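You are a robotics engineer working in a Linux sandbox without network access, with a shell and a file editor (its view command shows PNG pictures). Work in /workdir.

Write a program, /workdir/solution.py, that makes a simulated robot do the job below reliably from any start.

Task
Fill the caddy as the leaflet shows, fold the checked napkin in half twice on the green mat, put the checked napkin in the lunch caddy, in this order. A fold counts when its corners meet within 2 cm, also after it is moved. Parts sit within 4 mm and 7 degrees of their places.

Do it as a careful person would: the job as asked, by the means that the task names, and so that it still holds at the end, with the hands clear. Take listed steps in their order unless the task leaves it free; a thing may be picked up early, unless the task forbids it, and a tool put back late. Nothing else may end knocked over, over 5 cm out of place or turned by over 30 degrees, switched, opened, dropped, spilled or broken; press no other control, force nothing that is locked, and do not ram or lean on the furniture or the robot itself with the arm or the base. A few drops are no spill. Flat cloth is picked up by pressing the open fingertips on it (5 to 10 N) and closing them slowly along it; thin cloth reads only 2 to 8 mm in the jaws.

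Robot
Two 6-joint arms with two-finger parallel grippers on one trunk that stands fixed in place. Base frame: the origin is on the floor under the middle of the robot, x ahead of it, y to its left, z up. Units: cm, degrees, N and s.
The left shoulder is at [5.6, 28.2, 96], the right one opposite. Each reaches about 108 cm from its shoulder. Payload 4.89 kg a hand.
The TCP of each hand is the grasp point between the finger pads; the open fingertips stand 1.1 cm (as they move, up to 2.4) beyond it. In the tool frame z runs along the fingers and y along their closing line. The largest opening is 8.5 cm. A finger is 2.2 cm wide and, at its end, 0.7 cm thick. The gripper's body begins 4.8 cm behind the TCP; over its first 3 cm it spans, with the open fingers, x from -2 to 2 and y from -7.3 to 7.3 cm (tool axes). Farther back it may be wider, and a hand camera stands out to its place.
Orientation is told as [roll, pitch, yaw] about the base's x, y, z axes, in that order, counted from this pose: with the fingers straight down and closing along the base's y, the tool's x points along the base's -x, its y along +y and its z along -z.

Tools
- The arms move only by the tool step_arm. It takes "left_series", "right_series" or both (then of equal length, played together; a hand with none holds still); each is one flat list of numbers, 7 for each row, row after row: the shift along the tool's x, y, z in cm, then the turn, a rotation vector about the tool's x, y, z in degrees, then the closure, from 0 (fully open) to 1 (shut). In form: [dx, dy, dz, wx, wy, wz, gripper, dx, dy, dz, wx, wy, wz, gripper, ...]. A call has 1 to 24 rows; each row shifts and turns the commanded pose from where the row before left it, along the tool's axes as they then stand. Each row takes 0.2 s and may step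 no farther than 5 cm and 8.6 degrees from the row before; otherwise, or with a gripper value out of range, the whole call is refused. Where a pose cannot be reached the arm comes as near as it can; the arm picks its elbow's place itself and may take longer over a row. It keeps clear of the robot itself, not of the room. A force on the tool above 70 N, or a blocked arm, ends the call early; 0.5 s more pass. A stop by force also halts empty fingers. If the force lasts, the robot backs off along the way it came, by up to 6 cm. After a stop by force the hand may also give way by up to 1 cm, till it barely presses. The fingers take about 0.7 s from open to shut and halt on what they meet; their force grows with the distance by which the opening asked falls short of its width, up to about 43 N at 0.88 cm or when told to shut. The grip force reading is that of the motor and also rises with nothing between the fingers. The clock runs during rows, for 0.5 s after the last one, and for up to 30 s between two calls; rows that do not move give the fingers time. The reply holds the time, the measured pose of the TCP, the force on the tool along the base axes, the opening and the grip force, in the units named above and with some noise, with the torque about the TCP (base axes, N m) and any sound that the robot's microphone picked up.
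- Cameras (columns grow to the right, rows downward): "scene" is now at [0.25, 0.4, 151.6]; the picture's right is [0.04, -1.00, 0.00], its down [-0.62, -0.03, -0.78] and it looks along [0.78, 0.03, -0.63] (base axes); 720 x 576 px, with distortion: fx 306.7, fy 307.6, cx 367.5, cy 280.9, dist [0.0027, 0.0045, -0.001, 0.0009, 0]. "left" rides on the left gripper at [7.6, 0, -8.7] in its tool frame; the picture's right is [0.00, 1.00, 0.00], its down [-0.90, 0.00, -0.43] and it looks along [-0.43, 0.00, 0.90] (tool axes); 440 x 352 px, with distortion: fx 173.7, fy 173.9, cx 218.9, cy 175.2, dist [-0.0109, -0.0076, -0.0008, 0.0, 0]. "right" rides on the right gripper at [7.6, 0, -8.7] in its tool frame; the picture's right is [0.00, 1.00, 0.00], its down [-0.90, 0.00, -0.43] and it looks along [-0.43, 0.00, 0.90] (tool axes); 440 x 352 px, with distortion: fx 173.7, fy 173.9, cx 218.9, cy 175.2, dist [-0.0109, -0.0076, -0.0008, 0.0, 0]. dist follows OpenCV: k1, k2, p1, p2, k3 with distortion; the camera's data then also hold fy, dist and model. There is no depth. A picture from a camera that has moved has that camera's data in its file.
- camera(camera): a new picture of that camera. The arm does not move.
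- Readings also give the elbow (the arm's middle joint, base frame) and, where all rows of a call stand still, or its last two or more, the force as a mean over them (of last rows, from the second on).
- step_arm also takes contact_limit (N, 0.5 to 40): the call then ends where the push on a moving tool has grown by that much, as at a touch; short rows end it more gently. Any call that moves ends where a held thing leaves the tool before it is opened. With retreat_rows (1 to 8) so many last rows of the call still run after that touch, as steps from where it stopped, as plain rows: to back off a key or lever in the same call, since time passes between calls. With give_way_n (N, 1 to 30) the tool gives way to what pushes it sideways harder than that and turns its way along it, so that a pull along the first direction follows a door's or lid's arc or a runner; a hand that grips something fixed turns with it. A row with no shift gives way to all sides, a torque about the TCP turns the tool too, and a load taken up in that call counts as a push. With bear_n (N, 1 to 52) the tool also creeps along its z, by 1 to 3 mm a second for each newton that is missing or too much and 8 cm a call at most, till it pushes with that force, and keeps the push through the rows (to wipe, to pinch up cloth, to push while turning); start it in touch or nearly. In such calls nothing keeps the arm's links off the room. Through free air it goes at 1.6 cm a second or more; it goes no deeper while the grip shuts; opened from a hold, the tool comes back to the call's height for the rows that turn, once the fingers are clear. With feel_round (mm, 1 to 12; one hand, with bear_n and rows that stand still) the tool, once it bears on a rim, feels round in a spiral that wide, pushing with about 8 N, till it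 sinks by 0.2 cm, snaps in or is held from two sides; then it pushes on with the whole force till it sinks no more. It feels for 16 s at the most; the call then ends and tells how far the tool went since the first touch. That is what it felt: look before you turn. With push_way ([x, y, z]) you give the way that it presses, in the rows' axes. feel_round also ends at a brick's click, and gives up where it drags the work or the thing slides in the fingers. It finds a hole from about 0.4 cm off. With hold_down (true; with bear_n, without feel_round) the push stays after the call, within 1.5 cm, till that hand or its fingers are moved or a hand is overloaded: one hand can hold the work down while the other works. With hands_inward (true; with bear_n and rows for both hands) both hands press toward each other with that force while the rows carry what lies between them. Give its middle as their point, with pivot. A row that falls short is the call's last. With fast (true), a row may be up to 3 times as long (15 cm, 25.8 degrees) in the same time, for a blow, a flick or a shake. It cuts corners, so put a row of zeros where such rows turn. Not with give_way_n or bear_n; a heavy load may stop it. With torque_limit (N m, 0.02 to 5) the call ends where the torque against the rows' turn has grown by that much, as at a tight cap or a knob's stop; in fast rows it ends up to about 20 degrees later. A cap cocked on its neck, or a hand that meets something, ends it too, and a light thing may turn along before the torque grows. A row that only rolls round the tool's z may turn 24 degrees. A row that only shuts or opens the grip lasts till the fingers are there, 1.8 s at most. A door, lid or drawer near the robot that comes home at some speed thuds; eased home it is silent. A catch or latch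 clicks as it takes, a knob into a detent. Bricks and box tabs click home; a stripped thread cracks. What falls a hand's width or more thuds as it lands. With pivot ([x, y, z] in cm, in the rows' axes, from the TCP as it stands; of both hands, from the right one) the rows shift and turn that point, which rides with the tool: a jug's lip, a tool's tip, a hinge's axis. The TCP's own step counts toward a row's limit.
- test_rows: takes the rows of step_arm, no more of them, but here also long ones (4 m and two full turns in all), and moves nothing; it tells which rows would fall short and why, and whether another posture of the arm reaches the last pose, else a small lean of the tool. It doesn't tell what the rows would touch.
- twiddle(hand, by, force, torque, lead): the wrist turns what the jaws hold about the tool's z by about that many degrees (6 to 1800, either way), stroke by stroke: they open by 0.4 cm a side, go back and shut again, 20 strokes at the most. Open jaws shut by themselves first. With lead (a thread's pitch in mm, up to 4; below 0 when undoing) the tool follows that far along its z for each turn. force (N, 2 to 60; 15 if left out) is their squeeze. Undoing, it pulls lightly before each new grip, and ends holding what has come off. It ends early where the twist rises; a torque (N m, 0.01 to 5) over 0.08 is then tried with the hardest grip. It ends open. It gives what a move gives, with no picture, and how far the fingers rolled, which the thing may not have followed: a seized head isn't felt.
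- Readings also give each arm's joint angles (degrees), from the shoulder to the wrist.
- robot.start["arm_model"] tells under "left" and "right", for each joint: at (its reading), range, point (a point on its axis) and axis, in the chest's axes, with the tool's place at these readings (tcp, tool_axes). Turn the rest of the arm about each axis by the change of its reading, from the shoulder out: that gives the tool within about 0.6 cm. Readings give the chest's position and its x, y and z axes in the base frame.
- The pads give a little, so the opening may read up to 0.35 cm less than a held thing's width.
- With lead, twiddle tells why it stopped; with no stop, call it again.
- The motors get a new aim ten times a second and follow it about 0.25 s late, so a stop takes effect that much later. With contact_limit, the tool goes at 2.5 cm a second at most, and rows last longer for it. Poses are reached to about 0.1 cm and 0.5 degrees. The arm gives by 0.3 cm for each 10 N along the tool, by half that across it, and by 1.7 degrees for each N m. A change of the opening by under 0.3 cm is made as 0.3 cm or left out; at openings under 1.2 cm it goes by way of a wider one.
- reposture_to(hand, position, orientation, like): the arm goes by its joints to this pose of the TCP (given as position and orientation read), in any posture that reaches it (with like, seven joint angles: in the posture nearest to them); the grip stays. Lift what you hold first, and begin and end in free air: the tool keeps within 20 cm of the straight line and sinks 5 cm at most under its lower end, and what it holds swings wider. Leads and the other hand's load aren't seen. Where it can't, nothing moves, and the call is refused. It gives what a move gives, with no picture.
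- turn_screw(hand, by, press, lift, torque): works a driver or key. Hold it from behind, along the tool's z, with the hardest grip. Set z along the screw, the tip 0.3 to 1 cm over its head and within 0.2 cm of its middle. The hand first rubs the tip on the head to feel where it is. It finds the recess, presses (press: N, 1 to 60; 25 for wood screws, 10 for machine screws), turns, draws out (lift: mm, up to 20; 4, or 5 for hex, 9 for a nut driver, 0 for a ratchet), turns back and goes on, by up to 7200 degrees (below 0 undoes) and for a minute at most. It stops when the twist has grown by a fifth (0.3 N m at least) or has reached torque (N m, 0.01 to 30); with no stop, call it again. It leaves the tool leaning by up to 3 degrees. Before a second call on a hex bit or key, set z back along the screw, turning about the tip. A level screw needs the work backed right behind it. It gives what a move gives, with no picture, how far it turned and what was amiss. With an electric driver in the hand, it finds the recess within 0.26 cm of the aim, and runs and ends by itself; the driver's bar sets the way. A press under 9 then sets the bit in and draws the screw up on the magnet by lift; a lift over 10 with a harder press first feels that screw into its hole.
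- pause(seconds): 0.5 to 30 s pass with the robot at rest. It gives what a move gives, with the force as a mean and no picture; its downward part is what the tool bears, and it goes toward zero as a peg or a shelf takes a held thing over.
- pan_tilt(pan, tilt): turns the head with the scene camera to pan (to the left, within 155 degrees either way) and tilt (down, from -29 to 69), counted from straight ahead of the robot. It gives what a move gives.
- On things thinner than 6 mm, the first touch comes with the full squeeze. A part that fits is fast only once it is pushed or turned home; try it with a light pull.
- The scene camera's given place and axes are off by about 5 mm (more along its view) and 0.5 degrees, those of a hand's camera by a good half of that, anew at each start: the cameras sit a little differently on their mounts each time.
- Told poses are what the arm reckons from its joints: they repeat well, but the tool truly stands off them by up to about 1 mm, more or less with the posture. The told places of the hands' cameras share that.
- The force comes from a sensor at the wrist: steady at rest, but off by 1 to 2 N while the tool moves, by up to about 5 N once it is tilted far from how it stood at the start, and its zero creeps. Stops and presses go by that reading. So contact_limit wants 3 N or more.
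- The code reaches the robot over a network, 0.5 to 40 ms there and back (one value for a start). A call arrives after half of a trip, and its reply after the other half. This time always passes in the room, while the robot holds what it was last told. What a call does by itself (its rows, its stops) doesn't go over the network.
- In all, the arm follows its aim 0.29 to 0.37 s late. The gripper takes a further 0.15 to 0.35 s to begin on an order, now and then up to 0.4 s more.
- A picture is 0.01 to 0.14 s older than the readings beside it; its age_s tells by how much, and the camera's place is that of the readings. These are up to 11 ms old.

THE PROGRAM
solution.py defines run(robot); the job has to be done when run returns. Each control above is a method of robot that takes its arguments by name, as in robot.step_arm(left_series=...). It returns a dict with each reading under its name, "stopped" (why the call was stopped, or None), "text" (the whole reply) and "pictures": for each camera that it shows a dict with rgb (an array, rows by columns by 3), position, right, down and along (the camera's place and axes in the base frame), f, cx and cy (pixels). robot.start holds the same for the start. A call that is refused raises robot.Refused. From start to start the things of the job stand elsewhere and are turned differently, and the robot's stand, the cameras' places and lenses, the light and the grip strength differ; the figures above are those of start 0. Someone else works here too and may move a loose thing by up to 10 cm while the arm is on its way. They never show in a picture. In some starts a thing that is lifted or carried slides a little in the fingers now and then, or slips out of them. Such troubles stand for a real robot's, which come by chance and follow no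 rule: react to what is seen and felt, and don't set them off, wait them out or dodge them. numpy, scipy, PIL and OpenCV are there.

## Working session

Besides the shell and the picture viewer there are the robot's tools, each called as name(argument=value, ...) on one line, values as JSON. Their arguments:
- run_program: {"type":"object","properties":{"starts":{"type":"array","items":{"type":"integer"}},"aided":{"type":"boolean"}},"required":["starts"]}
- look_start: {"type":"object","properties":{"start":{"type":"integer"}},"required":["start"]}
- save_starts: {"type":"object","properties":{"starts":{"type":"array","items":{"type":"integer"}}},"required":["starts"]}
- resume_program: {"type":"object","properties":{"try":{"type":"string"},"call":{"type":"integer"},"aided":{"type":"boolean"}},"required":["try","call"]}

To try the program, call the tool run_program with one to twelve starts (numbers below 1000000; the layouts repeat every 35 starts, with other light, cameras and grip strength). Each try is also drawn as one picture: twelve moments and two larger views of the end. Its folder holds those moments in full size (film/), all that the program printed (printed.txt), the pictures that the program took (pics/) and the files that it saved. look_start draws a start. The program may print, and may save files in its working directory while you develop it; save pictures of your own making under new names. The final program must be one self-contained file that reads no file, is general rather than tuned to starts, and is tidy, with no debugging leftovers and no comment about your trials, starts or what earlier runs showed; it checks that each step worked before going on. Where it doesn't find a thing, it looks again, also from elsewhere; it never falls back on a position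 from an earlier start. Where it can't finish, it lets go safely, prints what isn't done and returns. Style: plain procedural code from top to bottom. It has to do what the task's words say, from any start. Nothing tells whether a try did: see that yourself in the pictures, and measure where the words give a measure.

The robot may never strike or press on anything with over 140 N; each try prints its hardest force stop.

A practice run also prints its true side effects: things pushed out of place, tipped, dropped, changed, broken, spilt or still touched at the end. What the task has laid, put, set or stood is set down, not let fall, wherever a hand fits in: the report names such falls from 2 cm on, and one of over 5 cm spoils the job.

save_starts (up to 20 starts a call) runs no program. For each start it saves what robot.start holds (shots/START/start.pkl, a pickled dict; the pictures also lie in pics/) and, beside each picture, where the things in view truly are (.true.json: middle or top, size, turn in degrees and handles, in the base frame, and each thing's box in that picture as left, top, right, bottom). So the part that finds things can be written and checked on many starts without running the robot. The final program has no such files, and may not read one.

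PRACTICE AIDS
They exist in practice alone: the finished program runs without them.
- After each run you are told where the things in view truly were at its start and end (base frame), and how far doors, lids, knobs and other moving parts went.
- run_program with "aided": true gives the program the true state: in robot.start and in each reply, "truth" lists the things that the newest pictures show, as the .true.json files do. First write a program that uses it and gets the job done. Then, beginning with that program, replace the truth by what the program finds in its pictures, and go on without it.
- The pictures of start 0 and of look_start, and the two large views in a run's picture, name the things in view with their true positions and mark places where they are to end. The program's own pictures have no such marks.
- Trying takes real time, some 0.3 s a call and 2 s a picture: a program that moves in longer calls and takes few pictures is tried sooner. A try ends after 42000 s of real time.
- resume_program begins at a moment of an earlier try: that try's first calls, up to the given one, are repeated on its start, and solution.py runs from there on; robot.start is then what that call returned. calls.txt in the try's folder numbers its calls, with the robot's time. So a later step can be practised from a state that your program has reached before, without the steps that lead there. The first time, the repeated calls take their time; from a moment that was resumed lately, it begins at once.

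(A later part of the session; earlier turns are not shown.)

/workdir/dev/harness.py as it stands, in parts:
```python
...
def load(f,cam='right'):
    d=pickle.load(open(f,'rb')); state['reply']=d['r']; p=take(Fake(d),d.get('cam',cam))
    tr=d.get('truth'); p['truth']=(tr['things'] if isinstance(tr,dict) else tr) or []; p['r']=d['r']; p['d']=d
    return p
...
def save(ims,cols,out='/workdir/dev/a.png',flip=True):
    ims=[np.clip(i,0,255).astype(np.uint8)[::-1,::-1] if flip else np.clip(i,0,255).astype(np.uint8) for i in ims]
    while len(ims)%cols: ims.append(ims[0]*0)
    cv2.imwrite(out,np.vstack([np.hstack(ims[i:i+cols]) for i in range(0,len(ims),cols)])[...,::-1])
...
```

run_program(starts=[2007,2008,2009,2010,2011,2012,2013,2014,2015,2016,2017,2018])

```text
start 2007: the program ran to its end; ended at 526 s after 285 calls; force stops 0; side effects: none; picture: runs/049_start2007/film.png
truly, at the start (base frame, cm): salt shaker middle [73.1, -4.8, 77.3], turned -69.0 degrees; pepper shaker middle [89.5, -5.7, 77.3], turned -111.0 degrees; dill shaker middle [79.4, -0.6, 77.3], turned -105.0 degrees; match safe middle [67.5, -49.8, 77.8], turned -84.0 degrees; oil bottle middle [84.2, -41.3, 78.8], turned -126.0 degrees; enamel cup middle [68.6, 3.9, 76.5], turned -83.0 degrees; enamel cup middle [81.0, -7.1, 76.5], turned -88.0 degrees; enamel cup middle [69.7, -40.9, 76.5], turned -72.0 degrees; enamel cup middle [81.5, -48.9, 76.5], turned -83.0 degrees; checked napkin middle [92.0, 18.9, 74.0], its own corners [[77.0, 33.8, 74.2], [77.0, 4.0, 74.0], [107.0, 3.9, 74.0], [107.0, 34.0, 74.0]], 100% lying open; green mat top [102.5, -11.5, 74.0], turned -90.0 degrees; lunch caddy top [74.2, -23.0, 74.6], turned -90.0 degrees; lunch caddy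 middle [80.5, -23.0, 76.0], turned -90.0 degrees
truly, at the end (base frame, cm): salt shaker middle [88.6, -14.9, 77.9], turned -70.0 degrees; pepper shaker middle [88.5, -20.3, 77.9], turned -111.0 degrees; dill shaker middle [88.6, -25.6, 77.9], turned -105.0 degrees; match safe middle [88.5, -31.0, 78.4], turned -84.0 degrees; oil bottle middle [94.6, -30.5, 79.4], turned -126.0 degrees; enamel cup middle [94.6, -15.7, 77.1], turned -83.0 degrees; enamel cup middle [94.5, -23.0, 81.2], turned -132.0 degrees; enamel cup middle [94.5, -15.7, 81.2], turned -92.0 degrees; enamel cup middle [94.6, -23.1, 77.1], turned -89.0 degrees; checked napkin middle [73.7, -22.3, 75.0], its own corners [[67.9, -15.5, 74.7], [67.5, -15.1, 75.0], [67.7, -14.5, 75.5], [68.0, -15.4, 74.6]], 25% lying open; green mat top [102.5, -11.5, 74.0], turned -90.0 degrees; lunch caddy top [74.2, -23.0, 74.6], turned -90.0 degrees; lunch caddy middle [80.5, -23.0, 76.0], turned -90.0 degrees; nylon washer middle [94.0, 42.0, 76.9], turned 180.0 degrees; wing nut middle [94.0, 37.0, 76.9], turned -10.0 degrees; axle spacer middle [94.0, 47.0, 76.7], turned 180.0 degrees
Done.

start 2008: the program ran to its end; ended at 557 s after 289 calls; force stops 0; side effects: none; picture: runs/049_start2008/film.png
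truly, at the start (base frame, cm): salt shaker middle [67.3, 5.0, 77.3], turned -74.0 degrees; pepper shaker middle [88.3, 5.7, 77.3], turned -108.0 degrees; dill shaker middle [81.3, 11.0, 77.3], turned -87.0 degrees; match safe middle [73.5, -37.9, 77.8], turned -72.0 degrees; oil bottle middle [81.6, -32.5, 78.8], turned -96.0 degrees; enamel cup middle [71.1, 12.8, 76.5], turned -104.0 degrees; enamel cup middle [77.1, 3.7, 76.5], turned -108.0 degrees; enamel cup middle [73.1, -30.7, 76.5], turned -69.0 degrees; enamel cup middle [83.4, -39.7, 76.5], turned -84.0 degrees; checked napkin middle [92.0, 28.9, 74.0], its own corners [[77.0, 43.8, 74.2], [77.0, 14.0, 74.0], [107.0, 13.9, 74.0], [107.0, 44.0, 74.0]], 100% lying open; green mat top [102.5, -1.5, 74.0], turned -90.0 degrees; lunch caddy top [74.2, -13.0, 74.6], turned -90.0 degrees; lunch caddy middle [80.5, -13.0, 76.0], turned -90.0 degrees; wing nut middle [94.0, 47.0, 76.9], turned -10.0 degrees; nylon washer middle [94.0, 52.0, 76.9], turned 180.0 degrees; crank handle middle [99.0, 46.9, 77.5], turned 180.0 degrees
truly, at the end (base frame, cm): salt shaker middle [88.5, -4.9, 77.9], turned -75.0 degrees; pepper shaker middle [88.5, -10.3, 77.9], turned -102.0 degrees; dill shaker middle [88.5, -15.7, 77.9], turned -88.0 degrees; match safe middle [88.5, -21.1, 78.4], turned -71.0 degrees; oil bottle middle [94.5, -20.4, 79.4], turned -97.0 degrees; enamel cup middle [94.5, -5.6, 77.1], turned -114.0 degrees; enamel cup middle [94.5, -5.6, 81.2], turned -154.0 degrees; enamel cup middle [94.6, -13.0, 77.1], turned -19.0 degrees; enamel cup middle [94.5, -13.0, 81.2], turned -124.0 degrees; checked napkin middle [73.6, -12.2, 75.0], its own corners [[67.3, -5.3, 74.6], [67.6, -5.6, 74.7], [66.9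, -5.0, 74.6], [67.6, -5.0, 74.6]], 24% lying open; green mat top [102.5, -1.5, 74.0], turned -90.0 degrees; lunch caddy top [74.2, -13.0, 74.6], turned -90.0 degrees; lunch caddy middle [80.5, -13.0, 76.0], turned -90.0 degrees; nylon washer middle [94.0, 52.0, 76.9], turned 180.0 degrees; wing nut middle [94.0, 47.0, 76.9], turned -10.0 degrees; axle spacer middle [94.0, 57.0, 76.7], turned 180.0 degrees
Done.

start 2009: the program ran to its end; ended at 567 s after 297 calls; force stops 0; side effects: none; picture: runs/049_start2009/film.png
truly, at the start (base frame, cm): salt shaker middle [69.0, -4.9, 77.3], turned -114.0 degrees; pepper shaker middle [86.3, -4.9, 77.3], turned -77.0 degrees; dill shaker middle [76.9, 0.8, 77.3], turned -116.0 degrees; match safe middle [68.8, -48.9, 77.8], turned -92.0 degrees; oil bottle middle [79.4, -38.5, 78.8], turned -80.0 degrees; enamel cup middle [68.1, 4.5, 76.5], turned -75.0 degrees; enamel cup middle [76.8, -7.3, 76.5], turned -92.0 degrees; enamel cup middle [69.9, -40.5, 76.5], turned -72.0 degrees; enamel cup middle [79.0, -48.0, 76.5], turned -105.0 degrees; checked napkin middle [92.0, 19.0, 74.0], its own corners [[77.0, 33.9, 74.2], [77.0, 4.0, 74.0], [107.0, 4.0, 74.0], [107.0, 34.0, 74.0]], 100% lying open; green mat top [102.5, -11.5, 74.0], turned -90.0 degrees; lunch caddy top [74.2, -23.0, 74.6], turned -90.0 degrees; lunch caddy middle [80.5, -23.0, 76.0], turned -90.0 degrees
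truly, at the end (base frame, cm): salt shaker middle [88.5, -14.9, 77.9], turned -114.0 degrees; pepper shaker middle [88.5, -20.3, 77.9], turned -73.0 degrees; dill shaker middle [88.5, -25.6, 77.9], turned -115.0 degrees; match safe middle [88.5, -31.1, 78.4], turned -93.0 degrees; oil bottle middle [94.5, -30.4, 79.4], turned -120.0 degrees; enamel cup middle [94.6, -15.6, 77.1], turned -67.0 degrees; enamel cup middle [94.6, -23.0, 81.2], turned -146.0 degrees; enamel cup middle [94.6, -15.6, 81.2], turned -107.0 degrees; enamel cup middle [94.5, -23.0, 77.1], turned -100.0 degrees; checked napkin middle [73.4, -22.7, 75.1], its own corners [[66.9, -15.7, 74.7], [67.6, -16.5, 74.7], [67.3, -15.3, 74.6], [66.9, -15.4, 74.6]], 24% lying open; green mat top [102.5, -11.5, 74.0], turned -90.0 degrees; lunch caddy top [74.2, -23.0, 74.6], turned -90.0 degrees; lunch caddy middle [80.5, -23.0, 76.0], turned -90.0 degrees; nylon washer middle [94.0, 42.0, 76.9], turned 180.0 degrees; wing nut middle [94.0, 37.0, 76.9], turned -10.0 degrees; axle spacer middle [94.0, 47.0, 76.7], turned -180.0 degrees
Done.

start 2010: the program ran to its end; ended at 631 s after 333 calls; force stops 0; side effects: none; picture: runs/049_start2010/film.png
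truly, at the start (base frame, cm): salt shaker middle [70.2, 4.3, 77.3], turned -80.0 degrees; pepper shaker middle [88.2, 2.9, 77.3], turned -86.0 degrees; dill shaker middle [79.2, 11.2, 77.3], turned -102.0 degrees; match safe middle [72.4, -39.8, 77.8], turned -88.0 degrees; oil bottle middle [79.4, -31.8, 78.8], turned -82.0 degrees; enamel cup middle [68.0, 13.0, 76.5], turned -86.0 degrees; enamel cup middle [81.7, 3.2, 76.5], turned -100.0 degrees; enamel cup middle [67.3, -31.7, 76.5], turned -92.0 degrees; enamel cup middle [80.0, -38.9, 76.5], turned -88.0 degrees; checked napkin middle [92.0, 28.9, 74.0], its own corners [[77.0, 43.8, 74.2], [77.0, 14.0, 74.0], [107.0, 13.9, 74.0], [107.0, 44.0, 74.0]], 100% lying open; green mat top [102.5, -1.5, 74.0], turned -90.0 degrees; lunch caddy top [74.2, -13.0, 74.6], turned -90.0 degrees; lunch caddy middle [80.5, -13.0, 76.0], turned -90.0 degrees
truly, at the end (base frame, cm): salt shaker middle [88.5, -5.0, 77.9], turned -44.0 degrees; pepper shaker middle [88.4, -10.2, 77.9], turned -108.0 degrees; dill shaker middle [88.5, -15.6, 77.9], turned -101.0 degrees; match safe middle [88.5, -21.1, 78.4], turned -88.0 degrees; oil bottle middle [94.5, -20.4, 79.4], turned -82.0 degrees; enamel cup middle [94.5, -5.6, 77.1], turned -72.0 degrees; enamel cup middle [94.5, -13.0, 81.2], turned -101.0 degrees; enamel cup middle [94.5, -13.1, 77.1], turned -91.0 degrees; enamel cup middle [94.5, -5.6, 81.2], turned -118.0 degrees; checked napkin middle [73.8, -12.5, 74.9], its own corners [[67.3, -5.6, 74.6], [67.3, -5.4, 74.7], [67.0, -5.1, 74.9], [67.6, -5.3, 74.6]], 26% lying open; green mat top [102.5, -1.5, 74.0], turned -90.0 degrees; lunch caddy top [74.2, -13.0, 74.6], turned -90.0 degrees; lunch caddy middle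 [80.5, -13.0, 76.0], turned -90.0 degrees; nylon washer middle [94.0, 52.0, 76.9], turned 180.0 degrees; wing nut middle [94.0, 47.0, 76.9], turned -10.0 degrees; axle spacer middle [94.0, 57.0, 76.7], turned 180.0 degrees
Done.

start 2011: the program ran to its end; ended at 542 s after 294 calls; force stops 0; side effects: none; picture: runs/049_start2011/film.png
truly, at the start (base frame, cm): salt shaker middle [70.7, 6.2, 77.3], turned -82.0 degrees; pepper shaker middle [87.1, 3.3, 77.3], turned -82.0 degrees; dill shaker middle [79.9, 10.9, 77.3], turned -80.0 degrees; match safe middle [70.5, -39.0, 77.8], turned -79.0 degrees; oil bottle middle [82.1, -32.3, 78.8], turned -64.0 degrees; enamel cup middle [72.0, 12.9, 76.5], turned -90.0 degrees; enamel cup middle [80.1, 3.9, 76.5], turned -97.0 degrees; enamel cup middle [70.4, -32.2, 76.5], turned -97.0 degrees; enamel cup middle [81.5, -39.6, 76.5], turned -102.0 degrees; checked napkin middle [92.0, 28.9, 74.0], its own corners [[77.0, 43.8, 74.2], [77.0, 14.0, 74.0], [107.0, 13.9, 74.0], [107.0, 44.0, 74.0]], 100% lying open; green mat top [102.5, -1.5, 74.0], turned -90.0 degrees; lunch caddy top [74.2, -13.0, 74.6], turned -90.0 degrees
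truly, at the end (base frame, cm): salt shaker middle [88.6, -5.0, 77.9], turned -81.0 degrees; pepper shaker middle [88.4, -10.3, 77.9], turned -112.0 degrees; dill shaker middle [88.5, -15.7, 77.9], turned -78.0 degrees; match safe middle [88.5, -21.0, 78.4], turned -79.0 degrees; oil bottle middle [94.6, -20.4, 79.4], turned -64.0 degrees; enamel cup middle [94.5, -13.1, 77.1], turned -136.0 degrees; enamel cup middle [94.4, -13.0, 81.2], turned -97.0 degrees; enamel cup middle [94.5, -5.6, 81.2], turned -36.0 degrees; enamel cup middle [94.5, -5.6, 77.1], turned -136.0 degrees; checked napkin middle [73.4, -12.5, 75.1], its own corners [[66.5, -6.0, 74.6], [67.3, -5.8, 74.7], [67.4, -5.4, 74.7], [66.6, -5.4, 74.6]], 24% lying open; green mat top [102.5, -1.5, 74.0], turned -90.0 degrees; lunch caddy top [74.2, -13.0, 74.6], turned -90.0 degrees; lunch caddy middle [80.5, -13.0, 76.0], turned -90.0 degrees; nylon washer middle [94.0, 52.0, 76.9], turned 180.0 degrees; wing nut middle [94.0, 47.0, 76.9], turned -10.0 degrees; axle spacer middle [94.0, 57.0, 76.7], turned 180.0 degrees
Done.

start 2012: the program ran to its end; ended at 549 s after 291 calls; force stops 0; side effects: none; picture: runs/049_start2012/film.png
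truly, at the start (base frame, cm): salt shaker middle [68.6, 5.3, 77.3], turned -114.0 degrees; pepper shaker middle [86.5, 5.6, 77.3], turned -57.0 degrees; dill shaker middle [79.2, 10.6, 77.3], turned -84.0 degrees; match safe middle [68.6, -38.0, 77.8], turned -109.0 degrees; oil bottle middle [81.3, -28.5, 78.8], turned -98.0 degrees; enamel cup middle [71.2, 13.7, 76.5], turned -104.0 degrees; enamel cup middle [78.6, 3.7, 76.5], turned -78.0 degrees; enamel cup middle [73.2, -30.9, 76.5], turned -76.0 degrees; enamel cup middle [82.8, -39.0, 76.5], turned -77.0 degrees; checked napkin middle [97.3, 26.6, 74.0], its own corners [[81.3, 40.4, 74.2], [83.4, 10.6, 74.0], [113.4, 12.8, 74.0], [111.2, 42.7, 74.0]], 100% lying open; green mat top [102.5, -1.5, 74.0], turned -90.0 degrees; lunch caddy top [74.2, -13.0, 74.6], turned -90.0 degrees; wing nut middle [94.0, 47.0, 76.9], turned -10.0 degrees; nylon washer middle [94.0, 52.0, 76.9], turned 180.0 degrees; crank handle middle [99.0, 46.9, 77.5], turned 180.0 degrees; axle spacer middle [94.0, 57.0, 76.7], turned 180.0 degrees
truly, at the end (base frame, cm): salt shaker middle [88.6, -4.9, 77.9], turned -114.0 degrees; pepper shaker middle [88.4, -10.3, 77.9], turned -57.0 degrees; dill shaker middle [88.4, -15.6, 77.9], turned -82.0 degrees; match safe middle [88.4, -21.1, 78.4], turned -109.0 degrees; oil bottle middle [94.6, -20.4, 79.4], turned -138.0 degrees; enamel cup middle [94.5, -5.7, 81.2], turned -118.0 degrees; enamel cup middle [94.5, -13.0, 81.2], turned -87.0 degrees; enamel cup middle [94.5, -13.0, 77.1], turned -85.0 degrees; enamel cup middle [94.5, -5.7, 77.1], turned -81.0 degrees; checked napkin middle [73.7, -12.5, 75.0], its own corners [[67.1, -5.4, 74.6], [67.3, -5.9, 74.7], [67.1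, -5.6, 75.1], [67.3, -5.1, 74.6]], 25% lying open; green mat top [102.5, -1.5, 74.0], turned -90.0 degrees; lunch caddy top [74.2, -13.0, 74.6], turned -90.0 degrees; lunch caddy middle [80.5, -13.0, 76.0], turned -90.0 degrees; nylon washer middle [94.0, 52.0, 76.9], turned 180.0 degrees; wing nut middle [94.0, 47.0, 76.9], turned -10.0 degrees; axle spacer middle [94.0, 57.0, 76.7], turned 180.0 degrees
Done.

start 2013: the program ran to its end; ended at 582 s after 310 calls; force stops 0; side effects: none; picture: runs/049_start2013/film.png
truly, at the start (base frame, cm): salt shaker middle [71.9, 12.3, 77.3], turned -94.0 degrees; pepper shaker middle [89.0, 14.5, 77.3], turned -106.0 degrees; dill shaker middle [77.3, 21.7, 77.3], turned -84.0 degrees; match safe middle [72.6, -30.0, 77.8], turned -91.0 degrees; oil bottle middle [78.8, -20.1, 78.8], turned -65.0 degrees; enamel cup middle [68.0, 21.3, 76.5], turned -88.0 degrees; enamel cup middle [79.2, 13.8, 76.5], turned -84.0 degrees; enamel cup middle [71.0, -19.5, 76.5], turned -84.0 degrees; enamel cup middle [80.6, -29.0, 76.5], turned -68.0 degrees; checked napkin middle [92.0, 38.9, 74.0], its own corners [[77.0, 53.8, 74.2], [77.0, 24.0, 74.0], [107.0, 23.9, 74.0], [107.0, 54.0, 74.0]], 100% lying open; green mat top [102.5, 8.5, 74.0], turned -90.0 degrees; lunch caddy top [74.2, -3.0, 74.6], turned -90.0 degrees; lunch caddy middle [80.5, -3.0, 76.0], turned -90.0 degrees
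truly, at the end (base frame, cm): salt shaker middle [88.5, 5.1, 77.9], turned -155.0 degrees; pepper shaker middle [88.5, -0.3, 77.9], turned -110.0 degrees; dill shaker middle [88.5, -5.7, 77.9], turned -82.0 degrees; match safe middle [88.5, -11.1, 78.4], turned -90.0 degrees; oil bottle middle [94.5, -10.5, 79.4], turned -65.0 degrees; enamel cup middle [94.6, -3.0, 81.2], turned -83.0 degrees; enamel cup middle [94.6, -3.0, 77.1], turned -115.0 degrees; enamel cup middle [94.6, 4.3, 81.2], turned -19.0 degrees; enamel cup middle [94.5, 4.4, 77.1], turned -88.0 degrees; checked napkin middle [73.3, -2.4, 74.9], its own corners [[67.2, 4.2, 74.7], [67.0, 4.2, 74.8], [67.0, 4.8, 74.9], [67.0, 4.5, 74.6]], 25% lying open; green mat top [102.5, 8.5, 74.0], turned -90.0 degrees; lunch caddy top [74.2, -3.0, 74.6], turned -90.0 degrees; lunch caddy middle [80.5, -3.0, 76.0], turned -90.0 degrees; wing nut middle [94.0, 57.0, 76.9], turned -10.0 degrees; axle spacer middle [94.0, 67.0, 76.7], turned 180.0 degrees; crank handle middle [99.0, 56.9, 77.5], turned 180.0 degrees
Done.

start 2014: the program ran to its end; ended at 533 s after 281 calls; force stops 0; side effects: none; picture: runs/049_start2014/film.png
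truly, at the start (base frame, cm): salt shaker middle [72.1, 3.1, 77.3], turned -113.0 degrees; pepper shaker middle [90.9, 6.3, 77.3], turned -103.0 degrees; dill shaker middle [79.6, 11.4, 77.3], turned -95.0 degrees; match safe middle [69.0, -37.5, 77.8], turned -89.0 degrees; oil bottle middle [80.7, -30.9, 78.8], turned -85.0 degrees; enamel cup middle [71.4, 11.3, 76.5], turned -104.0 degrees; enamel cup middle [80.2, 3.6, 76.5], turned -83.0 degrees; enamel cup middle [69.5, -30.4, 76.5], turned -91.0 degrees; enamel cup middle [77.3, -39.0, 76.5], turned -95.0 degrees; checked napkin middle [92.0, 29.0, 74.0], its own corners [[77.0, 43.9, 74.2], [77.0, 14.0, 74.0], [107.0, 14.0, 74.0], [107.0, 44.0, 74.0]], 100% lying open; green mat top [102.5, -1.5, 74.0], turned -90.0 degrees; lunch caddy top [74.2, -13.0, 74.6], turned -90.0 degrees; lunch caddy middle [80.5, -13.0, 76.0], turned -90.0 degrees; wing nut middle [94.0, 47.0, 76.9], turned -10.0 degrees; nylon washer middle [94.0, 52.0, 76.9], turned 180.0 degrees; crank handle middle [99.0, 47.0, 77.5], turned -180.0 degrees
truly, at the end (base frame, cm): salt shaker middle [88.6, -4.9, 77.9], turned -149.0 degrees; pepper shaker middle [88.5, -10.2, 77.9], turned -103.0 degrees; dill shaker middle [88.4, -15.6, 77.9], turned -95.0 degrees; match safe middle [88.5, -21.1, 78.4], turned -89.0 degrees; oil bottle middle [94.6, -20.4, 79.4], turned -85.0 degrees; enamel cup middle [94.5, -13.0, 77.1], turned -79.0 degrees; enamel cup middle [94.5, -13.0, 81.2], turned -88.0 degrees; enamel cup middle [94.5, -5.6, 81.2], turned -31.0 degrees; enamel cup middle [94.6, -5.6, 77.1], turned -96.0 degrees; checked napkin middle [73.6, -12.6, 75.3], its own corners [[67.5, -6.2, 76.8], [67.6, -6.0, 76.8], [67.6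, -5.1, 76.8], [67.7, -5.7, 76.7]], 25% lying open; green mat top [102.5, -1.5, 74.0], turned -90.0 degrees; lunch caddy top [74.2, -13.0, 74.6], turned -90.0 degrees; lunch caddy middle [80.5, -13.0, 76.0], turned -90.0 degrees; nylon washer middle [94.0, 52.0, 76.9], turned 180.0 degrees; wing nut middle [94.0, 47.0, 76.9], turned -10.0 degrees; axle spacer middle [94.0, 57.0, 76.7], turned -180.0 degrees
Done.

start 2015: the program ran to its end; ended at 524 s after 280 calls; force stops 0; side effects: none; picture: runs/049_start2015/film.png
truly, at the start (base frame, cm): salt shaker middle [69.0, 5.2, 77.3], turned -91.0 degrees; pepper shaker middle [85.0, 4.0, 77.3], turned -82.0 degrees; dill shaker middle [77.3, 10.5, 77.3], turned -68.0 degrees; match safe middle [72.0, -39.0, 77.8], turned -98.0 degrees; oil bottle middle [81.1, -31.1, 78.8], turned -72.0 degrees; enamel cup middle [67.6, 12.9, 76.5], turned -112.0 degrees; enamel cup middle [77.2, 3.6, 76.5], turned -85.0 degrees; enamel cup middle [69.5, -32.6, 76.5], turned -88.0 degrees; enamel cup middle [81.2, -39.6, 76.5], turned -81.0 degrees; checked napkin middle [97.7, 26.5, 74.0], its own corners [[81.9, 40.6, 74.2], [83.5, 10.8, 74.0], [113.5, 12.4, 74.0], [111.9, 42.3, 74.0]], 100% lying open; green mat top [102.5, -1.5, 74.0], turned -90.0 degrees; lunch caddy top [74.2, -13.0, 74.6], turned -90.0 degrees; lunch caddy middle [80.5, -13.0, 76.0], turned -90.0 degrees; wing nut middle [94.0, 47.0, 76.9], turned -10.0 degrees; nylon washer middle [94.0, 52.0, 76.9], turned 180.0 degrees; crank handle middle [99.0, 46.9, 77.5], turned 180.0 degrees
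truly, at the end (base frame, cm): salt shaker middle [88.5, -4.9, 77.9], turned -91.0 degrees; pepper shaker middle [88.5, -10.3, 77.9], turned -82.0 degrees; dill shaker middle [88.4, -15.6, 77.9], turned -69.0 degrees; match safe middle [88.5, -21.1, 78.4], turned -98.0 degrees; oil bottle middle [94.5, -20.4, 79.4], turned -71.0 degrees; enamel cup middle [94.5, -13.0, 77.1], turned -82.0 degrees; enamel cup middle [94.6, -13.0, 81.2], turned -80.0 degrees; enamel cup middle [94.5, -5.7, 81.2], turned -48.0 degrees; enamel cup middle [94.5, -5.6, 77.1], turned -101.0 degrees; checked napkin middle [74.1, -12.2, 75.0], its own corners [[68.0, -5.5, 75.1], [67.5, -6.2, 75.2], [67.8, -5.5, 75.9], [68.0, -5.1, 74.9]], 24% lying open; green mat top [102.5, -1.5, 74.0], turned -90.0 degrees; lunch caddy top [74.2, -13.0, 74.6], turned -90.0 degrees; lunch caddy middle [80.5, -13.0, 76.0], turned -90.0 degrees; nylon washer middle [94.0, 52.0, 76.9], turned 180.0 degrees; wing nut middle [94.0, 47.0, 76.9], turned -10.0 degrees; axle spacer middle [94.0, 57.0, 76.7], turned 180.0 degrees
Done.

start 2016: the program ran to its end; ended at 562 s after 302 calls; force stops 0; side effects: none; picture: runs/049_start2016/film.png
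truly, at the start (base frame, cm): salt shaker middle [65.7, 3.4, 77.3], turned -80.0 degrees; pepper shaker middle [88.5, 4.8, 77.3], turned -79.0 degrees; dill shaker middle [77.3, 11.8, 77.3], turned -94.0 degrees; match safe middle [71.0, -40.0, 77.8], turned -90.0 degrees; oil bottle middle [81.3, -30.5, 78.8], turned -117.0 degrees; enamel cup middle [69.0, 13.9, 76.5], turned -95.0 degrees; enamel cup middle [77.8, 3.6, 76.5], turned -86.0 degrees; enamel cup middle [68.3, -33.0, 76.5], turned -116.0 degrees; enamel cup middle [80.8, -38.3, 76.5], turned -75.0 degrees; checked napkin middle [92.0, 28.9, 74.0], its own corners [[77.0, 43.8, 74.2], [77.0, 14.0, 74.0], [107.0, 13.9, 74.0], [107.0, 44.0, 74.0]], 100% lying open; green mat top [102.5, -1.5, 74.0], turned -90.0 degrees; lunch caddy top [74.2, -13.0, 74.6], turned -90.0 degrees; lunch caddy middle [80.5, -13.0, 76.0], turned -90.0 degrees
truly, at the end (base frame, cm): salt shaker middle [88.5, -4.8, 77.9], turned -79.0 degrees; pepper shaker middle [88.4, -10.2, 77.9], turned -80.0 degrees; dill shaker middle [88.4, -15.7, 77.9], turned -94.0 degrees; match safe middle [88.5, -21.1, 78.4], turned -90.0 degrees; oil bottle middle [94.6, -20.4, 79.4], turned -117.0 degrees; enamel cup middle [94.4, -5.6, 77.1], turned -94.0 degrees; enamel cup middle [94.5, -13.1, 81.2], turned -101.0 degrees; enamel cup middle [94.4, -5.7, 81.2], turned -86.0 degrees; enamel cup middle [94.5, -13.0, 77.1], turned -103.0 degrees; checked napkin middle [73.3, -12.3, 74.9], its own corners [[66.5, -5.6, 74.6], [66.9, -6.1, 74.7], [66.8, -5.8, 74.9], [66.6, -5.5, 74.6]], 24% lying open; green mat top [102.5, -1.5, 74.0], turned -90.0 degrees; lunch caddy top [74.2, -13.0, 74.6], turned -90.0 degrees; lunch caddy middle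 [80.5, -13.0, 76.0], turned -90.0 degrees; nylon washer middle [94.0, 52.0, 76.9], turned 180.0 degrees; wing nut middle [94.0, 47.0, 76.9], turned -10.0 degrees; axle spacer middle [94.0, 57.0, 76.7], turned 180.0 degrees
Done.

start 2017: the program ran to its end; ended at 589 s after 317 calls; force stops 0; side effects: none; picture: runs/049_start2017/film.png
truly, at the start (base frame, cm): salt shaker middle [70.2, 9.0, 77.3], turned -87.0 degrees; pepper shaker middle [91.0, 8.1, 77.3], turned -67.0 degrees; dill shaker middle [78.2, 16.5, 77.3], turned -81.0 degrees; match safe middle [72.1, -34.9, 77.8], turned -68.0 degrees; oil bottle middle [78.9, -24.9, 78.8], turned -104.0 degrees; enamel cup middle [70.4, 20.7, 76.5], turned -99.0 degrees; enamel cup middle [80.2, 9.1, 76.5], turned -90.0 degrees; enamel cup middle [69.7, -26.6, 76.5], turned -86.0 degrees; enamel cup middle [81.9, -33.4, 76.5], turned -81.0 degrees; checked napkin middle [92.0, 33.9, 74.0], its own corners [[77.0, 48.8, 74.2], [77.0, 19.0, 74.0], [107.0, 18.9, 74.0], [107.0, 49.0, 74.0]], 100% lying open; green mat top [102.5, 3.5, 74.0], turned -90.0 degrees; lunch caddy top [74.2, -8.0, 74.6], turned -90.0 degrees; lunch caddy middle [80.5, -8.0, 76.0], turned -90.0 degrees; wing nut middle [94.0, 52.0, 76.9], turned -10.0 degrees
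truly, at the end (base frame, cm): salt shaker middle [88.5, 0.0, 77.9], turned -87.0 degrees; pepper shaker middle [88.5, -5.2, 77.9], turned -55.0 degrees; dill shaker middle [88.5, -10.6, 77.9], turned -81.0 degrees; match safe middle [88.4, -16.1, 78.4], turned -69.0 degrees; oil bottle middle [94.4, -15.4, 79.4], turned -103.0 degrees; enamel cup middle [94.5, -0.7, 77.1], turned -99.0 degrees; enamel cup middle [94.6, -8.0, 81.2], turned -96.0 degrees; enamel cup middle [94.5, -8.0, 77.1], turned -70.0 degrees; enamel cup middle [94.5, -0.7, 81.2], turned -81.0 degrees; checked napkin middle [73.5, -7.3, 75.0], its own corners [[68.2, -0.7, 75.1], [67.5, -0.4, 75.2], [67.6, 0.1, 75.3], [67.8, -0.3, 74.9]], 24% lying open; green mat top [102.5, 3.5, 74.0], turned -90.0 degrees; lunch caddy top [74.2, -8.0, 74.6], turned -90.0 degrees; lunch caddy middle [80.5, -8.0, 76.0], turned -90.0 degrees; nylon washer middle [94.0, 57.0, 76.9], turned 180.0 degrees; wing nut middle [94.0, 52.0, 76.9], turned -10.0 degrees; axle spacer middle [94.0, 62.0, 76.7], turned 180.0 degrees
Done.

start 2018: the program ran to its end; ended at 575 s after 306 calls; force stops 0; side effects: none; picture: runs/049_start2018/film.png
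truly, at the start (base frame, cm): salt shaker middle [67.0, 3.5, 77.3], turned -105.0 degrees; pepper shaker middle [90.9, 2.7, 77.3], turned -90.0 degrees; dill shaker middle [79.6, 11.7, 77.3], turned -95.0 degrees; match safe middle [67.8, -39.1, 77.8], turned -127.0 degrees; oil bottle middle [78.7, -32.7, 78.8], turned -103.0 degrees; enamel cup middle [69.6, 13.2, 76.5], turned -93.0 degrees; enamel cup middle [76.1, 4.1, 76.5], turned -96.0 degrees; enamel cup middle [71.6, -31.2, 76.5], turned -81.0 degrees; enamel cup middle [79.2, -39.5, 76.5], turned -91.0 degrees; checked napkin middle [92.0, 28.9, 74.0], its own corners [[77.0, 43.8, 74.2], [77.0, 14.0, 74.0], [107.0, 13.9, 74.0], [107.0, 44.0, 74.0]], 100% lying open; green mat top [102.5, -1.5, 74.0], turned -90.0 degrees; lunch caddy top [74.2, -13.0, 74.6], turned -90.0 degrees; lunch caddy middle [80.5, -13.0, 76.0], turned -90.0 degrees
truly, at the end (base frame, cm): salt shaker middle [88.5, -4.9, 77.9], turned -104.0 degrees; pepper shaker middle [88.4, -10.3, 77.9], turned -74.0 degrees; dill shaker middle [88.5, -15.6, 77.9], turned -95.0 degrees; match safe middle [88.5, -21.1, 78.4], turned -127.0 degrees; oil bottle middle [94.6, -20.4, 79.4], turned -102.0 degrees; enamel cup middle [94.6, -5.6, 77.1], turned -93.0 degrees; enamel cup middle [94.5, -13.1, 77.1], turned -137.0 degrees; enamel cup middle [94.6, -13.1, 81.2], turned -77.0 degrees; enamel cup middle [94.5, -5.7, 81.2], turned -141.0 degrees; checked napkin middle [73.5, -12.3, 74.9], its own corners [[67.1, -5.5, 74.7], [66.8, -6.1, 74.8], [66.8, -5.2, 75.2], [67.0, -5.4, 74.6]], 24% lying open; green mat top [102.5, -1.5, 74.0], turned -90.0 degrees; lunch caddy top [74.2, -13.0, 74.6], turned -90.0 degrees; lunch caddy middle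 [80.5, -13.0, 76.0], turned -90.0 degrees; wing nut middle [94.0, 47.0, 76.9], turned -10.0 degrees; axle spacer middle [94.0, 57.0, 76.7], turned 180.0 degrees; crank handle middle [99.0, 46.9, 77.5], turned 180.0 degrees
Done.
```

```bash
cd /workdir && ls runs/049_start2014 runs/049_start2014/film | head -30; cat shots/0/pics/*scene*.true.json 2>/dev/null | head -c 2500; ls shots | head; ls pics | head
```

```text
runs/049_start2014:
calls.txt
film
film.png
pics
printed.txt
solution.py

runs/049_start2014/film:
00_0s.png
01_31s.png
02_54s.png
03_88s.png
04_120s.png
05_153s.png
06_185s.png
07_237s.png
08_301s.png
09_376s.png
10_444s.png
11_533s.png
{"time_s": 0.0, "things": [{"name": "salt shaker", "centre": [66.1, 3.3, 77.3], "size": [3.2, 3.2, 6.7], "yaw": -88.0, "tilt": 0, "foot_top_z": [74.0, 80.7], "box": [364, 323, 374, 343]}, {"name": "pepper shaker", "centre": [88.8, 4.0, 77.3], "size": [3.2, 3.2, 6.7], "yaw": -79.0, "tilt": 0, "foot_top_z": [74.0, 80.7], "box": [366, 278, 374, 297]}, {"name": "dill shaker", "centre": [79.5, 11.4, 77.3], "size": [3.2, 3.2, 6.7], "yaw": -102.0, "tilt": 0, "foot_top_z": [74.0, 80.7], "box": [343, 294, 353, 313]}, {"name": "match safe", "centre": [69.6, -37.5, 77.8], "size": [3.3, 3.3, 7.6], "yaw": -98.0, "tilt": 0, "foot_top_z": [74.0, 81.6], "box": [489, 317, 506, 340]}, {"name": "oil bottle", "centre": [78.8, -32.0, 78.8], "size": [4.0, 4.0, 9.7], "yaw": -109.0, "tilt": 0, "foot_top_z": [74.0, 83.7], "box": [465, 294, 481, 319]}, {"name": "enamel cup", "centre": [69.9, 12.7, 76.5], "size": [5.4, 5.4, 5.0], "yaw": -92.0, "tilt": 0, "foot_top_z": [74.0, 79.0], "box": [332, 314, 349, 335]}, {"name": "enamel cup", "centre": [75.6, 3.9, 76.5], "size": [5.4, 5.4, 5.0], "yaw": -85.0, "tilt": 0, "foot_top_z": [74.0, 79.0], "box": [360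, 303, 377, 324]}, {"name": "enamel cup", "centre": [70.4, -30.5, 76.5], "size": [5.4, 5.4, 5.0], "yaw": -74.0, "tilt": 0, "foot_top_z": [74.0, 79.0], "box": [464, 318, 484, 339]}, {"name": "enamel cup", "centre": [80.6, -39.9, 76.5], "size": [5.4, 5.4, 5.0], "yaw": -93.0, "tilt": 0, "foot_top_z": [74.0, 79.0], "box": [485, 298, 505, 318]}, {"name": "checked napkin", "centre": [92.0, 28.9, 74.0], "corners": [[77.0, 14.0, 74.0], [107.0, 13.9, 74.0], [107.0, 44.0, 74.0], [77.0, 43.8, 74.2]], "top_z": 74.4, "own_corners": [[77.0, 43.8, 74.2], [77.0, 14.0, 74.0], [107.0, 13.9, 74.0], [107.0, 44.0, 74.0]], "lies_open": 1.0, "box": [257, 263, 349, 315]}, {"name": "green mat", "top": [102.5, -1.5, 74.0], "size": [88.0, 85.6], "yaw": -90.0}, {"name": "lunch caddy", "top": [74.2, -13.0, 74.6], "size": [20.6, 20.4], "yaw": -90.0}, {"name": "lunch caddy", "centre": [80.5, -13.0, 76.0], "size": [22.6, 35.0, 4.0], "yaw": -90.0, "tilt": 0, "foot_top_z": [74.0, 78.0], "box": [385, 273, 459, 352]}, {"name": "wing nut", "centre": [94.0, 47.0, 76.9], "size": [3.8, 1.7, 1.9], "yaw": -10.0, "tilt": 0, "foot_top_z": [76.0, 77.9], "box": [258, 272, 265, 279]}]}0
1
10
11
12
13
14
15
16
17
```

View /workdir/runs/049_start2014/film.png

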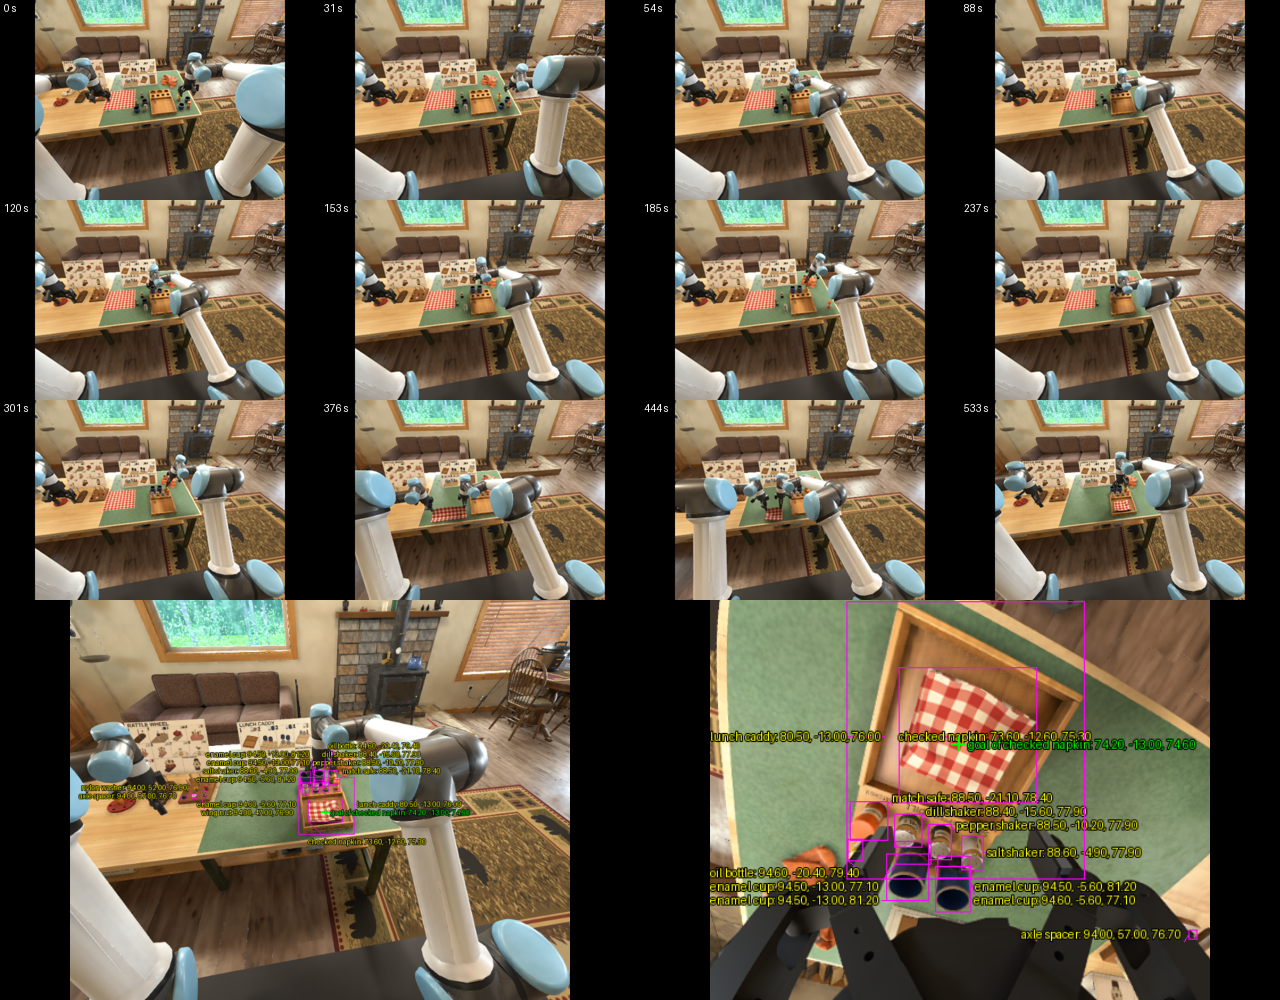

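```bash
cd /workdir && cat > dev/t65.py <<'E'
exec(open('/workdir/dev/harness.py').read())
# rectify the leaflet from the hand pictures that see it best
best=[]
for f in sorted(glob.glob('/workdir/runs/046_start63[0-2]/c0[0-9][0-9].pkl'))+sorted(glob.glob('/workdir/runs/046_start63[0-2]/c1[0-6][0-9].pkl')):
    d=pickle.load(open(f,'rb'))
    if d['cam']!='right': continue
    for t in d['truth']:
        if 'lunch caddy leaflet' in t['name'] and 'box' in t:
            b=t['box']; best.append(((b[2]-b[0])*(b[3]-b[1]),f,b,t))
best.sort(key=lambda b:-b[0]); print(best[:3])
ims=[]
for a,f,b,t in best[:2]:
    im=pickle.load(open(f,'rb'))['pic']['rgb'][b[1]:b[3],b[0]:b[2]][::-1,::-1]
    ims.append(cv2.resize(im,(900,600),interpolation=cv2.INTER_CUBIC))
if ims: save(ims,2,flip=False)
E
python dev/t65.py; ls -la dev/*.png; ls runs | head -20
```

```text
[]
-rw-r--r-- 1 agent agent 1624771 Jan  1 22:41 dev/a.png
-rw-r--r-- 1 agent agent 2486636 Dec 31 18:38 dev/b.png
-rw-r--r-- 1 agent agent  216201 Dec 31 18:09 dev/c.png
-rw-r--r-- 1 agent agent 1762075 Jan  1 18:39 dev/v1.png
-rw-r--r-- 1 agent agent 1364618 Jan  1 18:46 dev/v2.png
002_start1
004_start0
005_start0
006_start0
007_start0
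008_start0
009_start0
010_start0
011_start0
012_start0
013_start1
013_start11
013_start18
013_start4
014_start4
015_start100
015_start101
015_start102
015_start103
015_start104
```

```bash
cd /workdir && cat > dev/t65.py <<'E'
exec(open('/workdir/dev/harness.py').read())
ims=[]
for R in ('046_start630','046_start632'):
    fs=sorted(glob.glob(f'/workdir/runs/{R}/c*.pkl'))
    for f in fs:
        d=pickle.load(open(f,'rb'))
        if d['cam']=='scene':
            im=d['pic']['rgb']; break
    ims.append(cv2.resize(im[150:245,300:440],(840,570),interpolation=cv2.INTER_CUBIC))
p=pickle.load(open('/workdir/runs/046_start636/c245.pkl','rb'))['pic']['rgb'][::-1,::-1]
ims.append(cv2.resize(p[0:170,30:280],(840,570),interpolation=cv2.INTER_CUBIC))
p=pickle.load(open('/workdir/runs/046_start636/c247.pkl','rb'))['pic']['rgb'][::-1,::-1]
ims.append(cv2.resize(p[30:200,190:440],(840,570),interpolation=cv2.INTER_CUBIC))
save(ims,2,flip=False)
E
python dev/t65.py
```

```text
(no output)
```

View /workdir/dev/a.png

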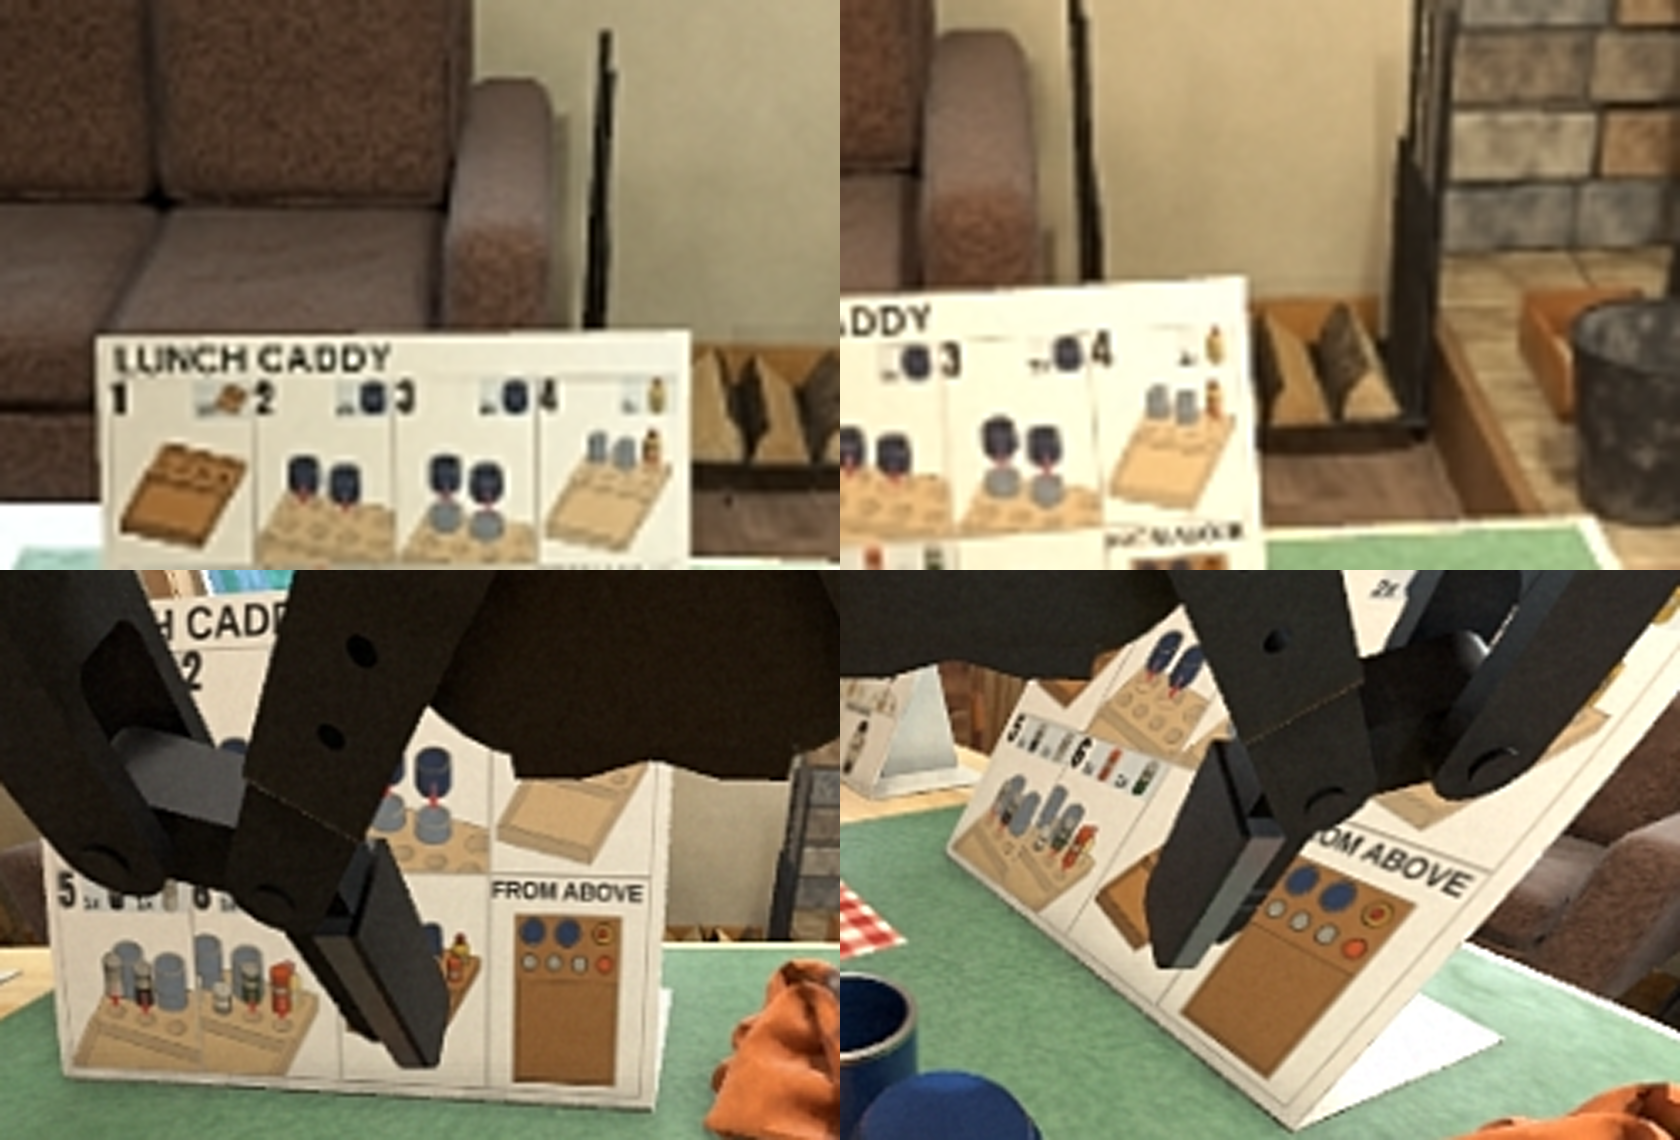

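```bash
cd /workdir; cmp solution.py dev/final_049.py && echo same; wc -l solution.py; ls runs | tail -20; grep -n "open(\|truth\|pickle\|imwrite\|\.save(" solution.py | head
```

```text
same
1636 solution.py
046_start636
046_start637
046_start638
046_start639
046_start640
046_start641
047_start636
048_start636
049_start2007
049_start2008
049_start2009
049_start2010
049_start2011
049_start2012
049_start2013
049_start2014
049_start2015
049_start2016
049_start2017
049_start2018
```

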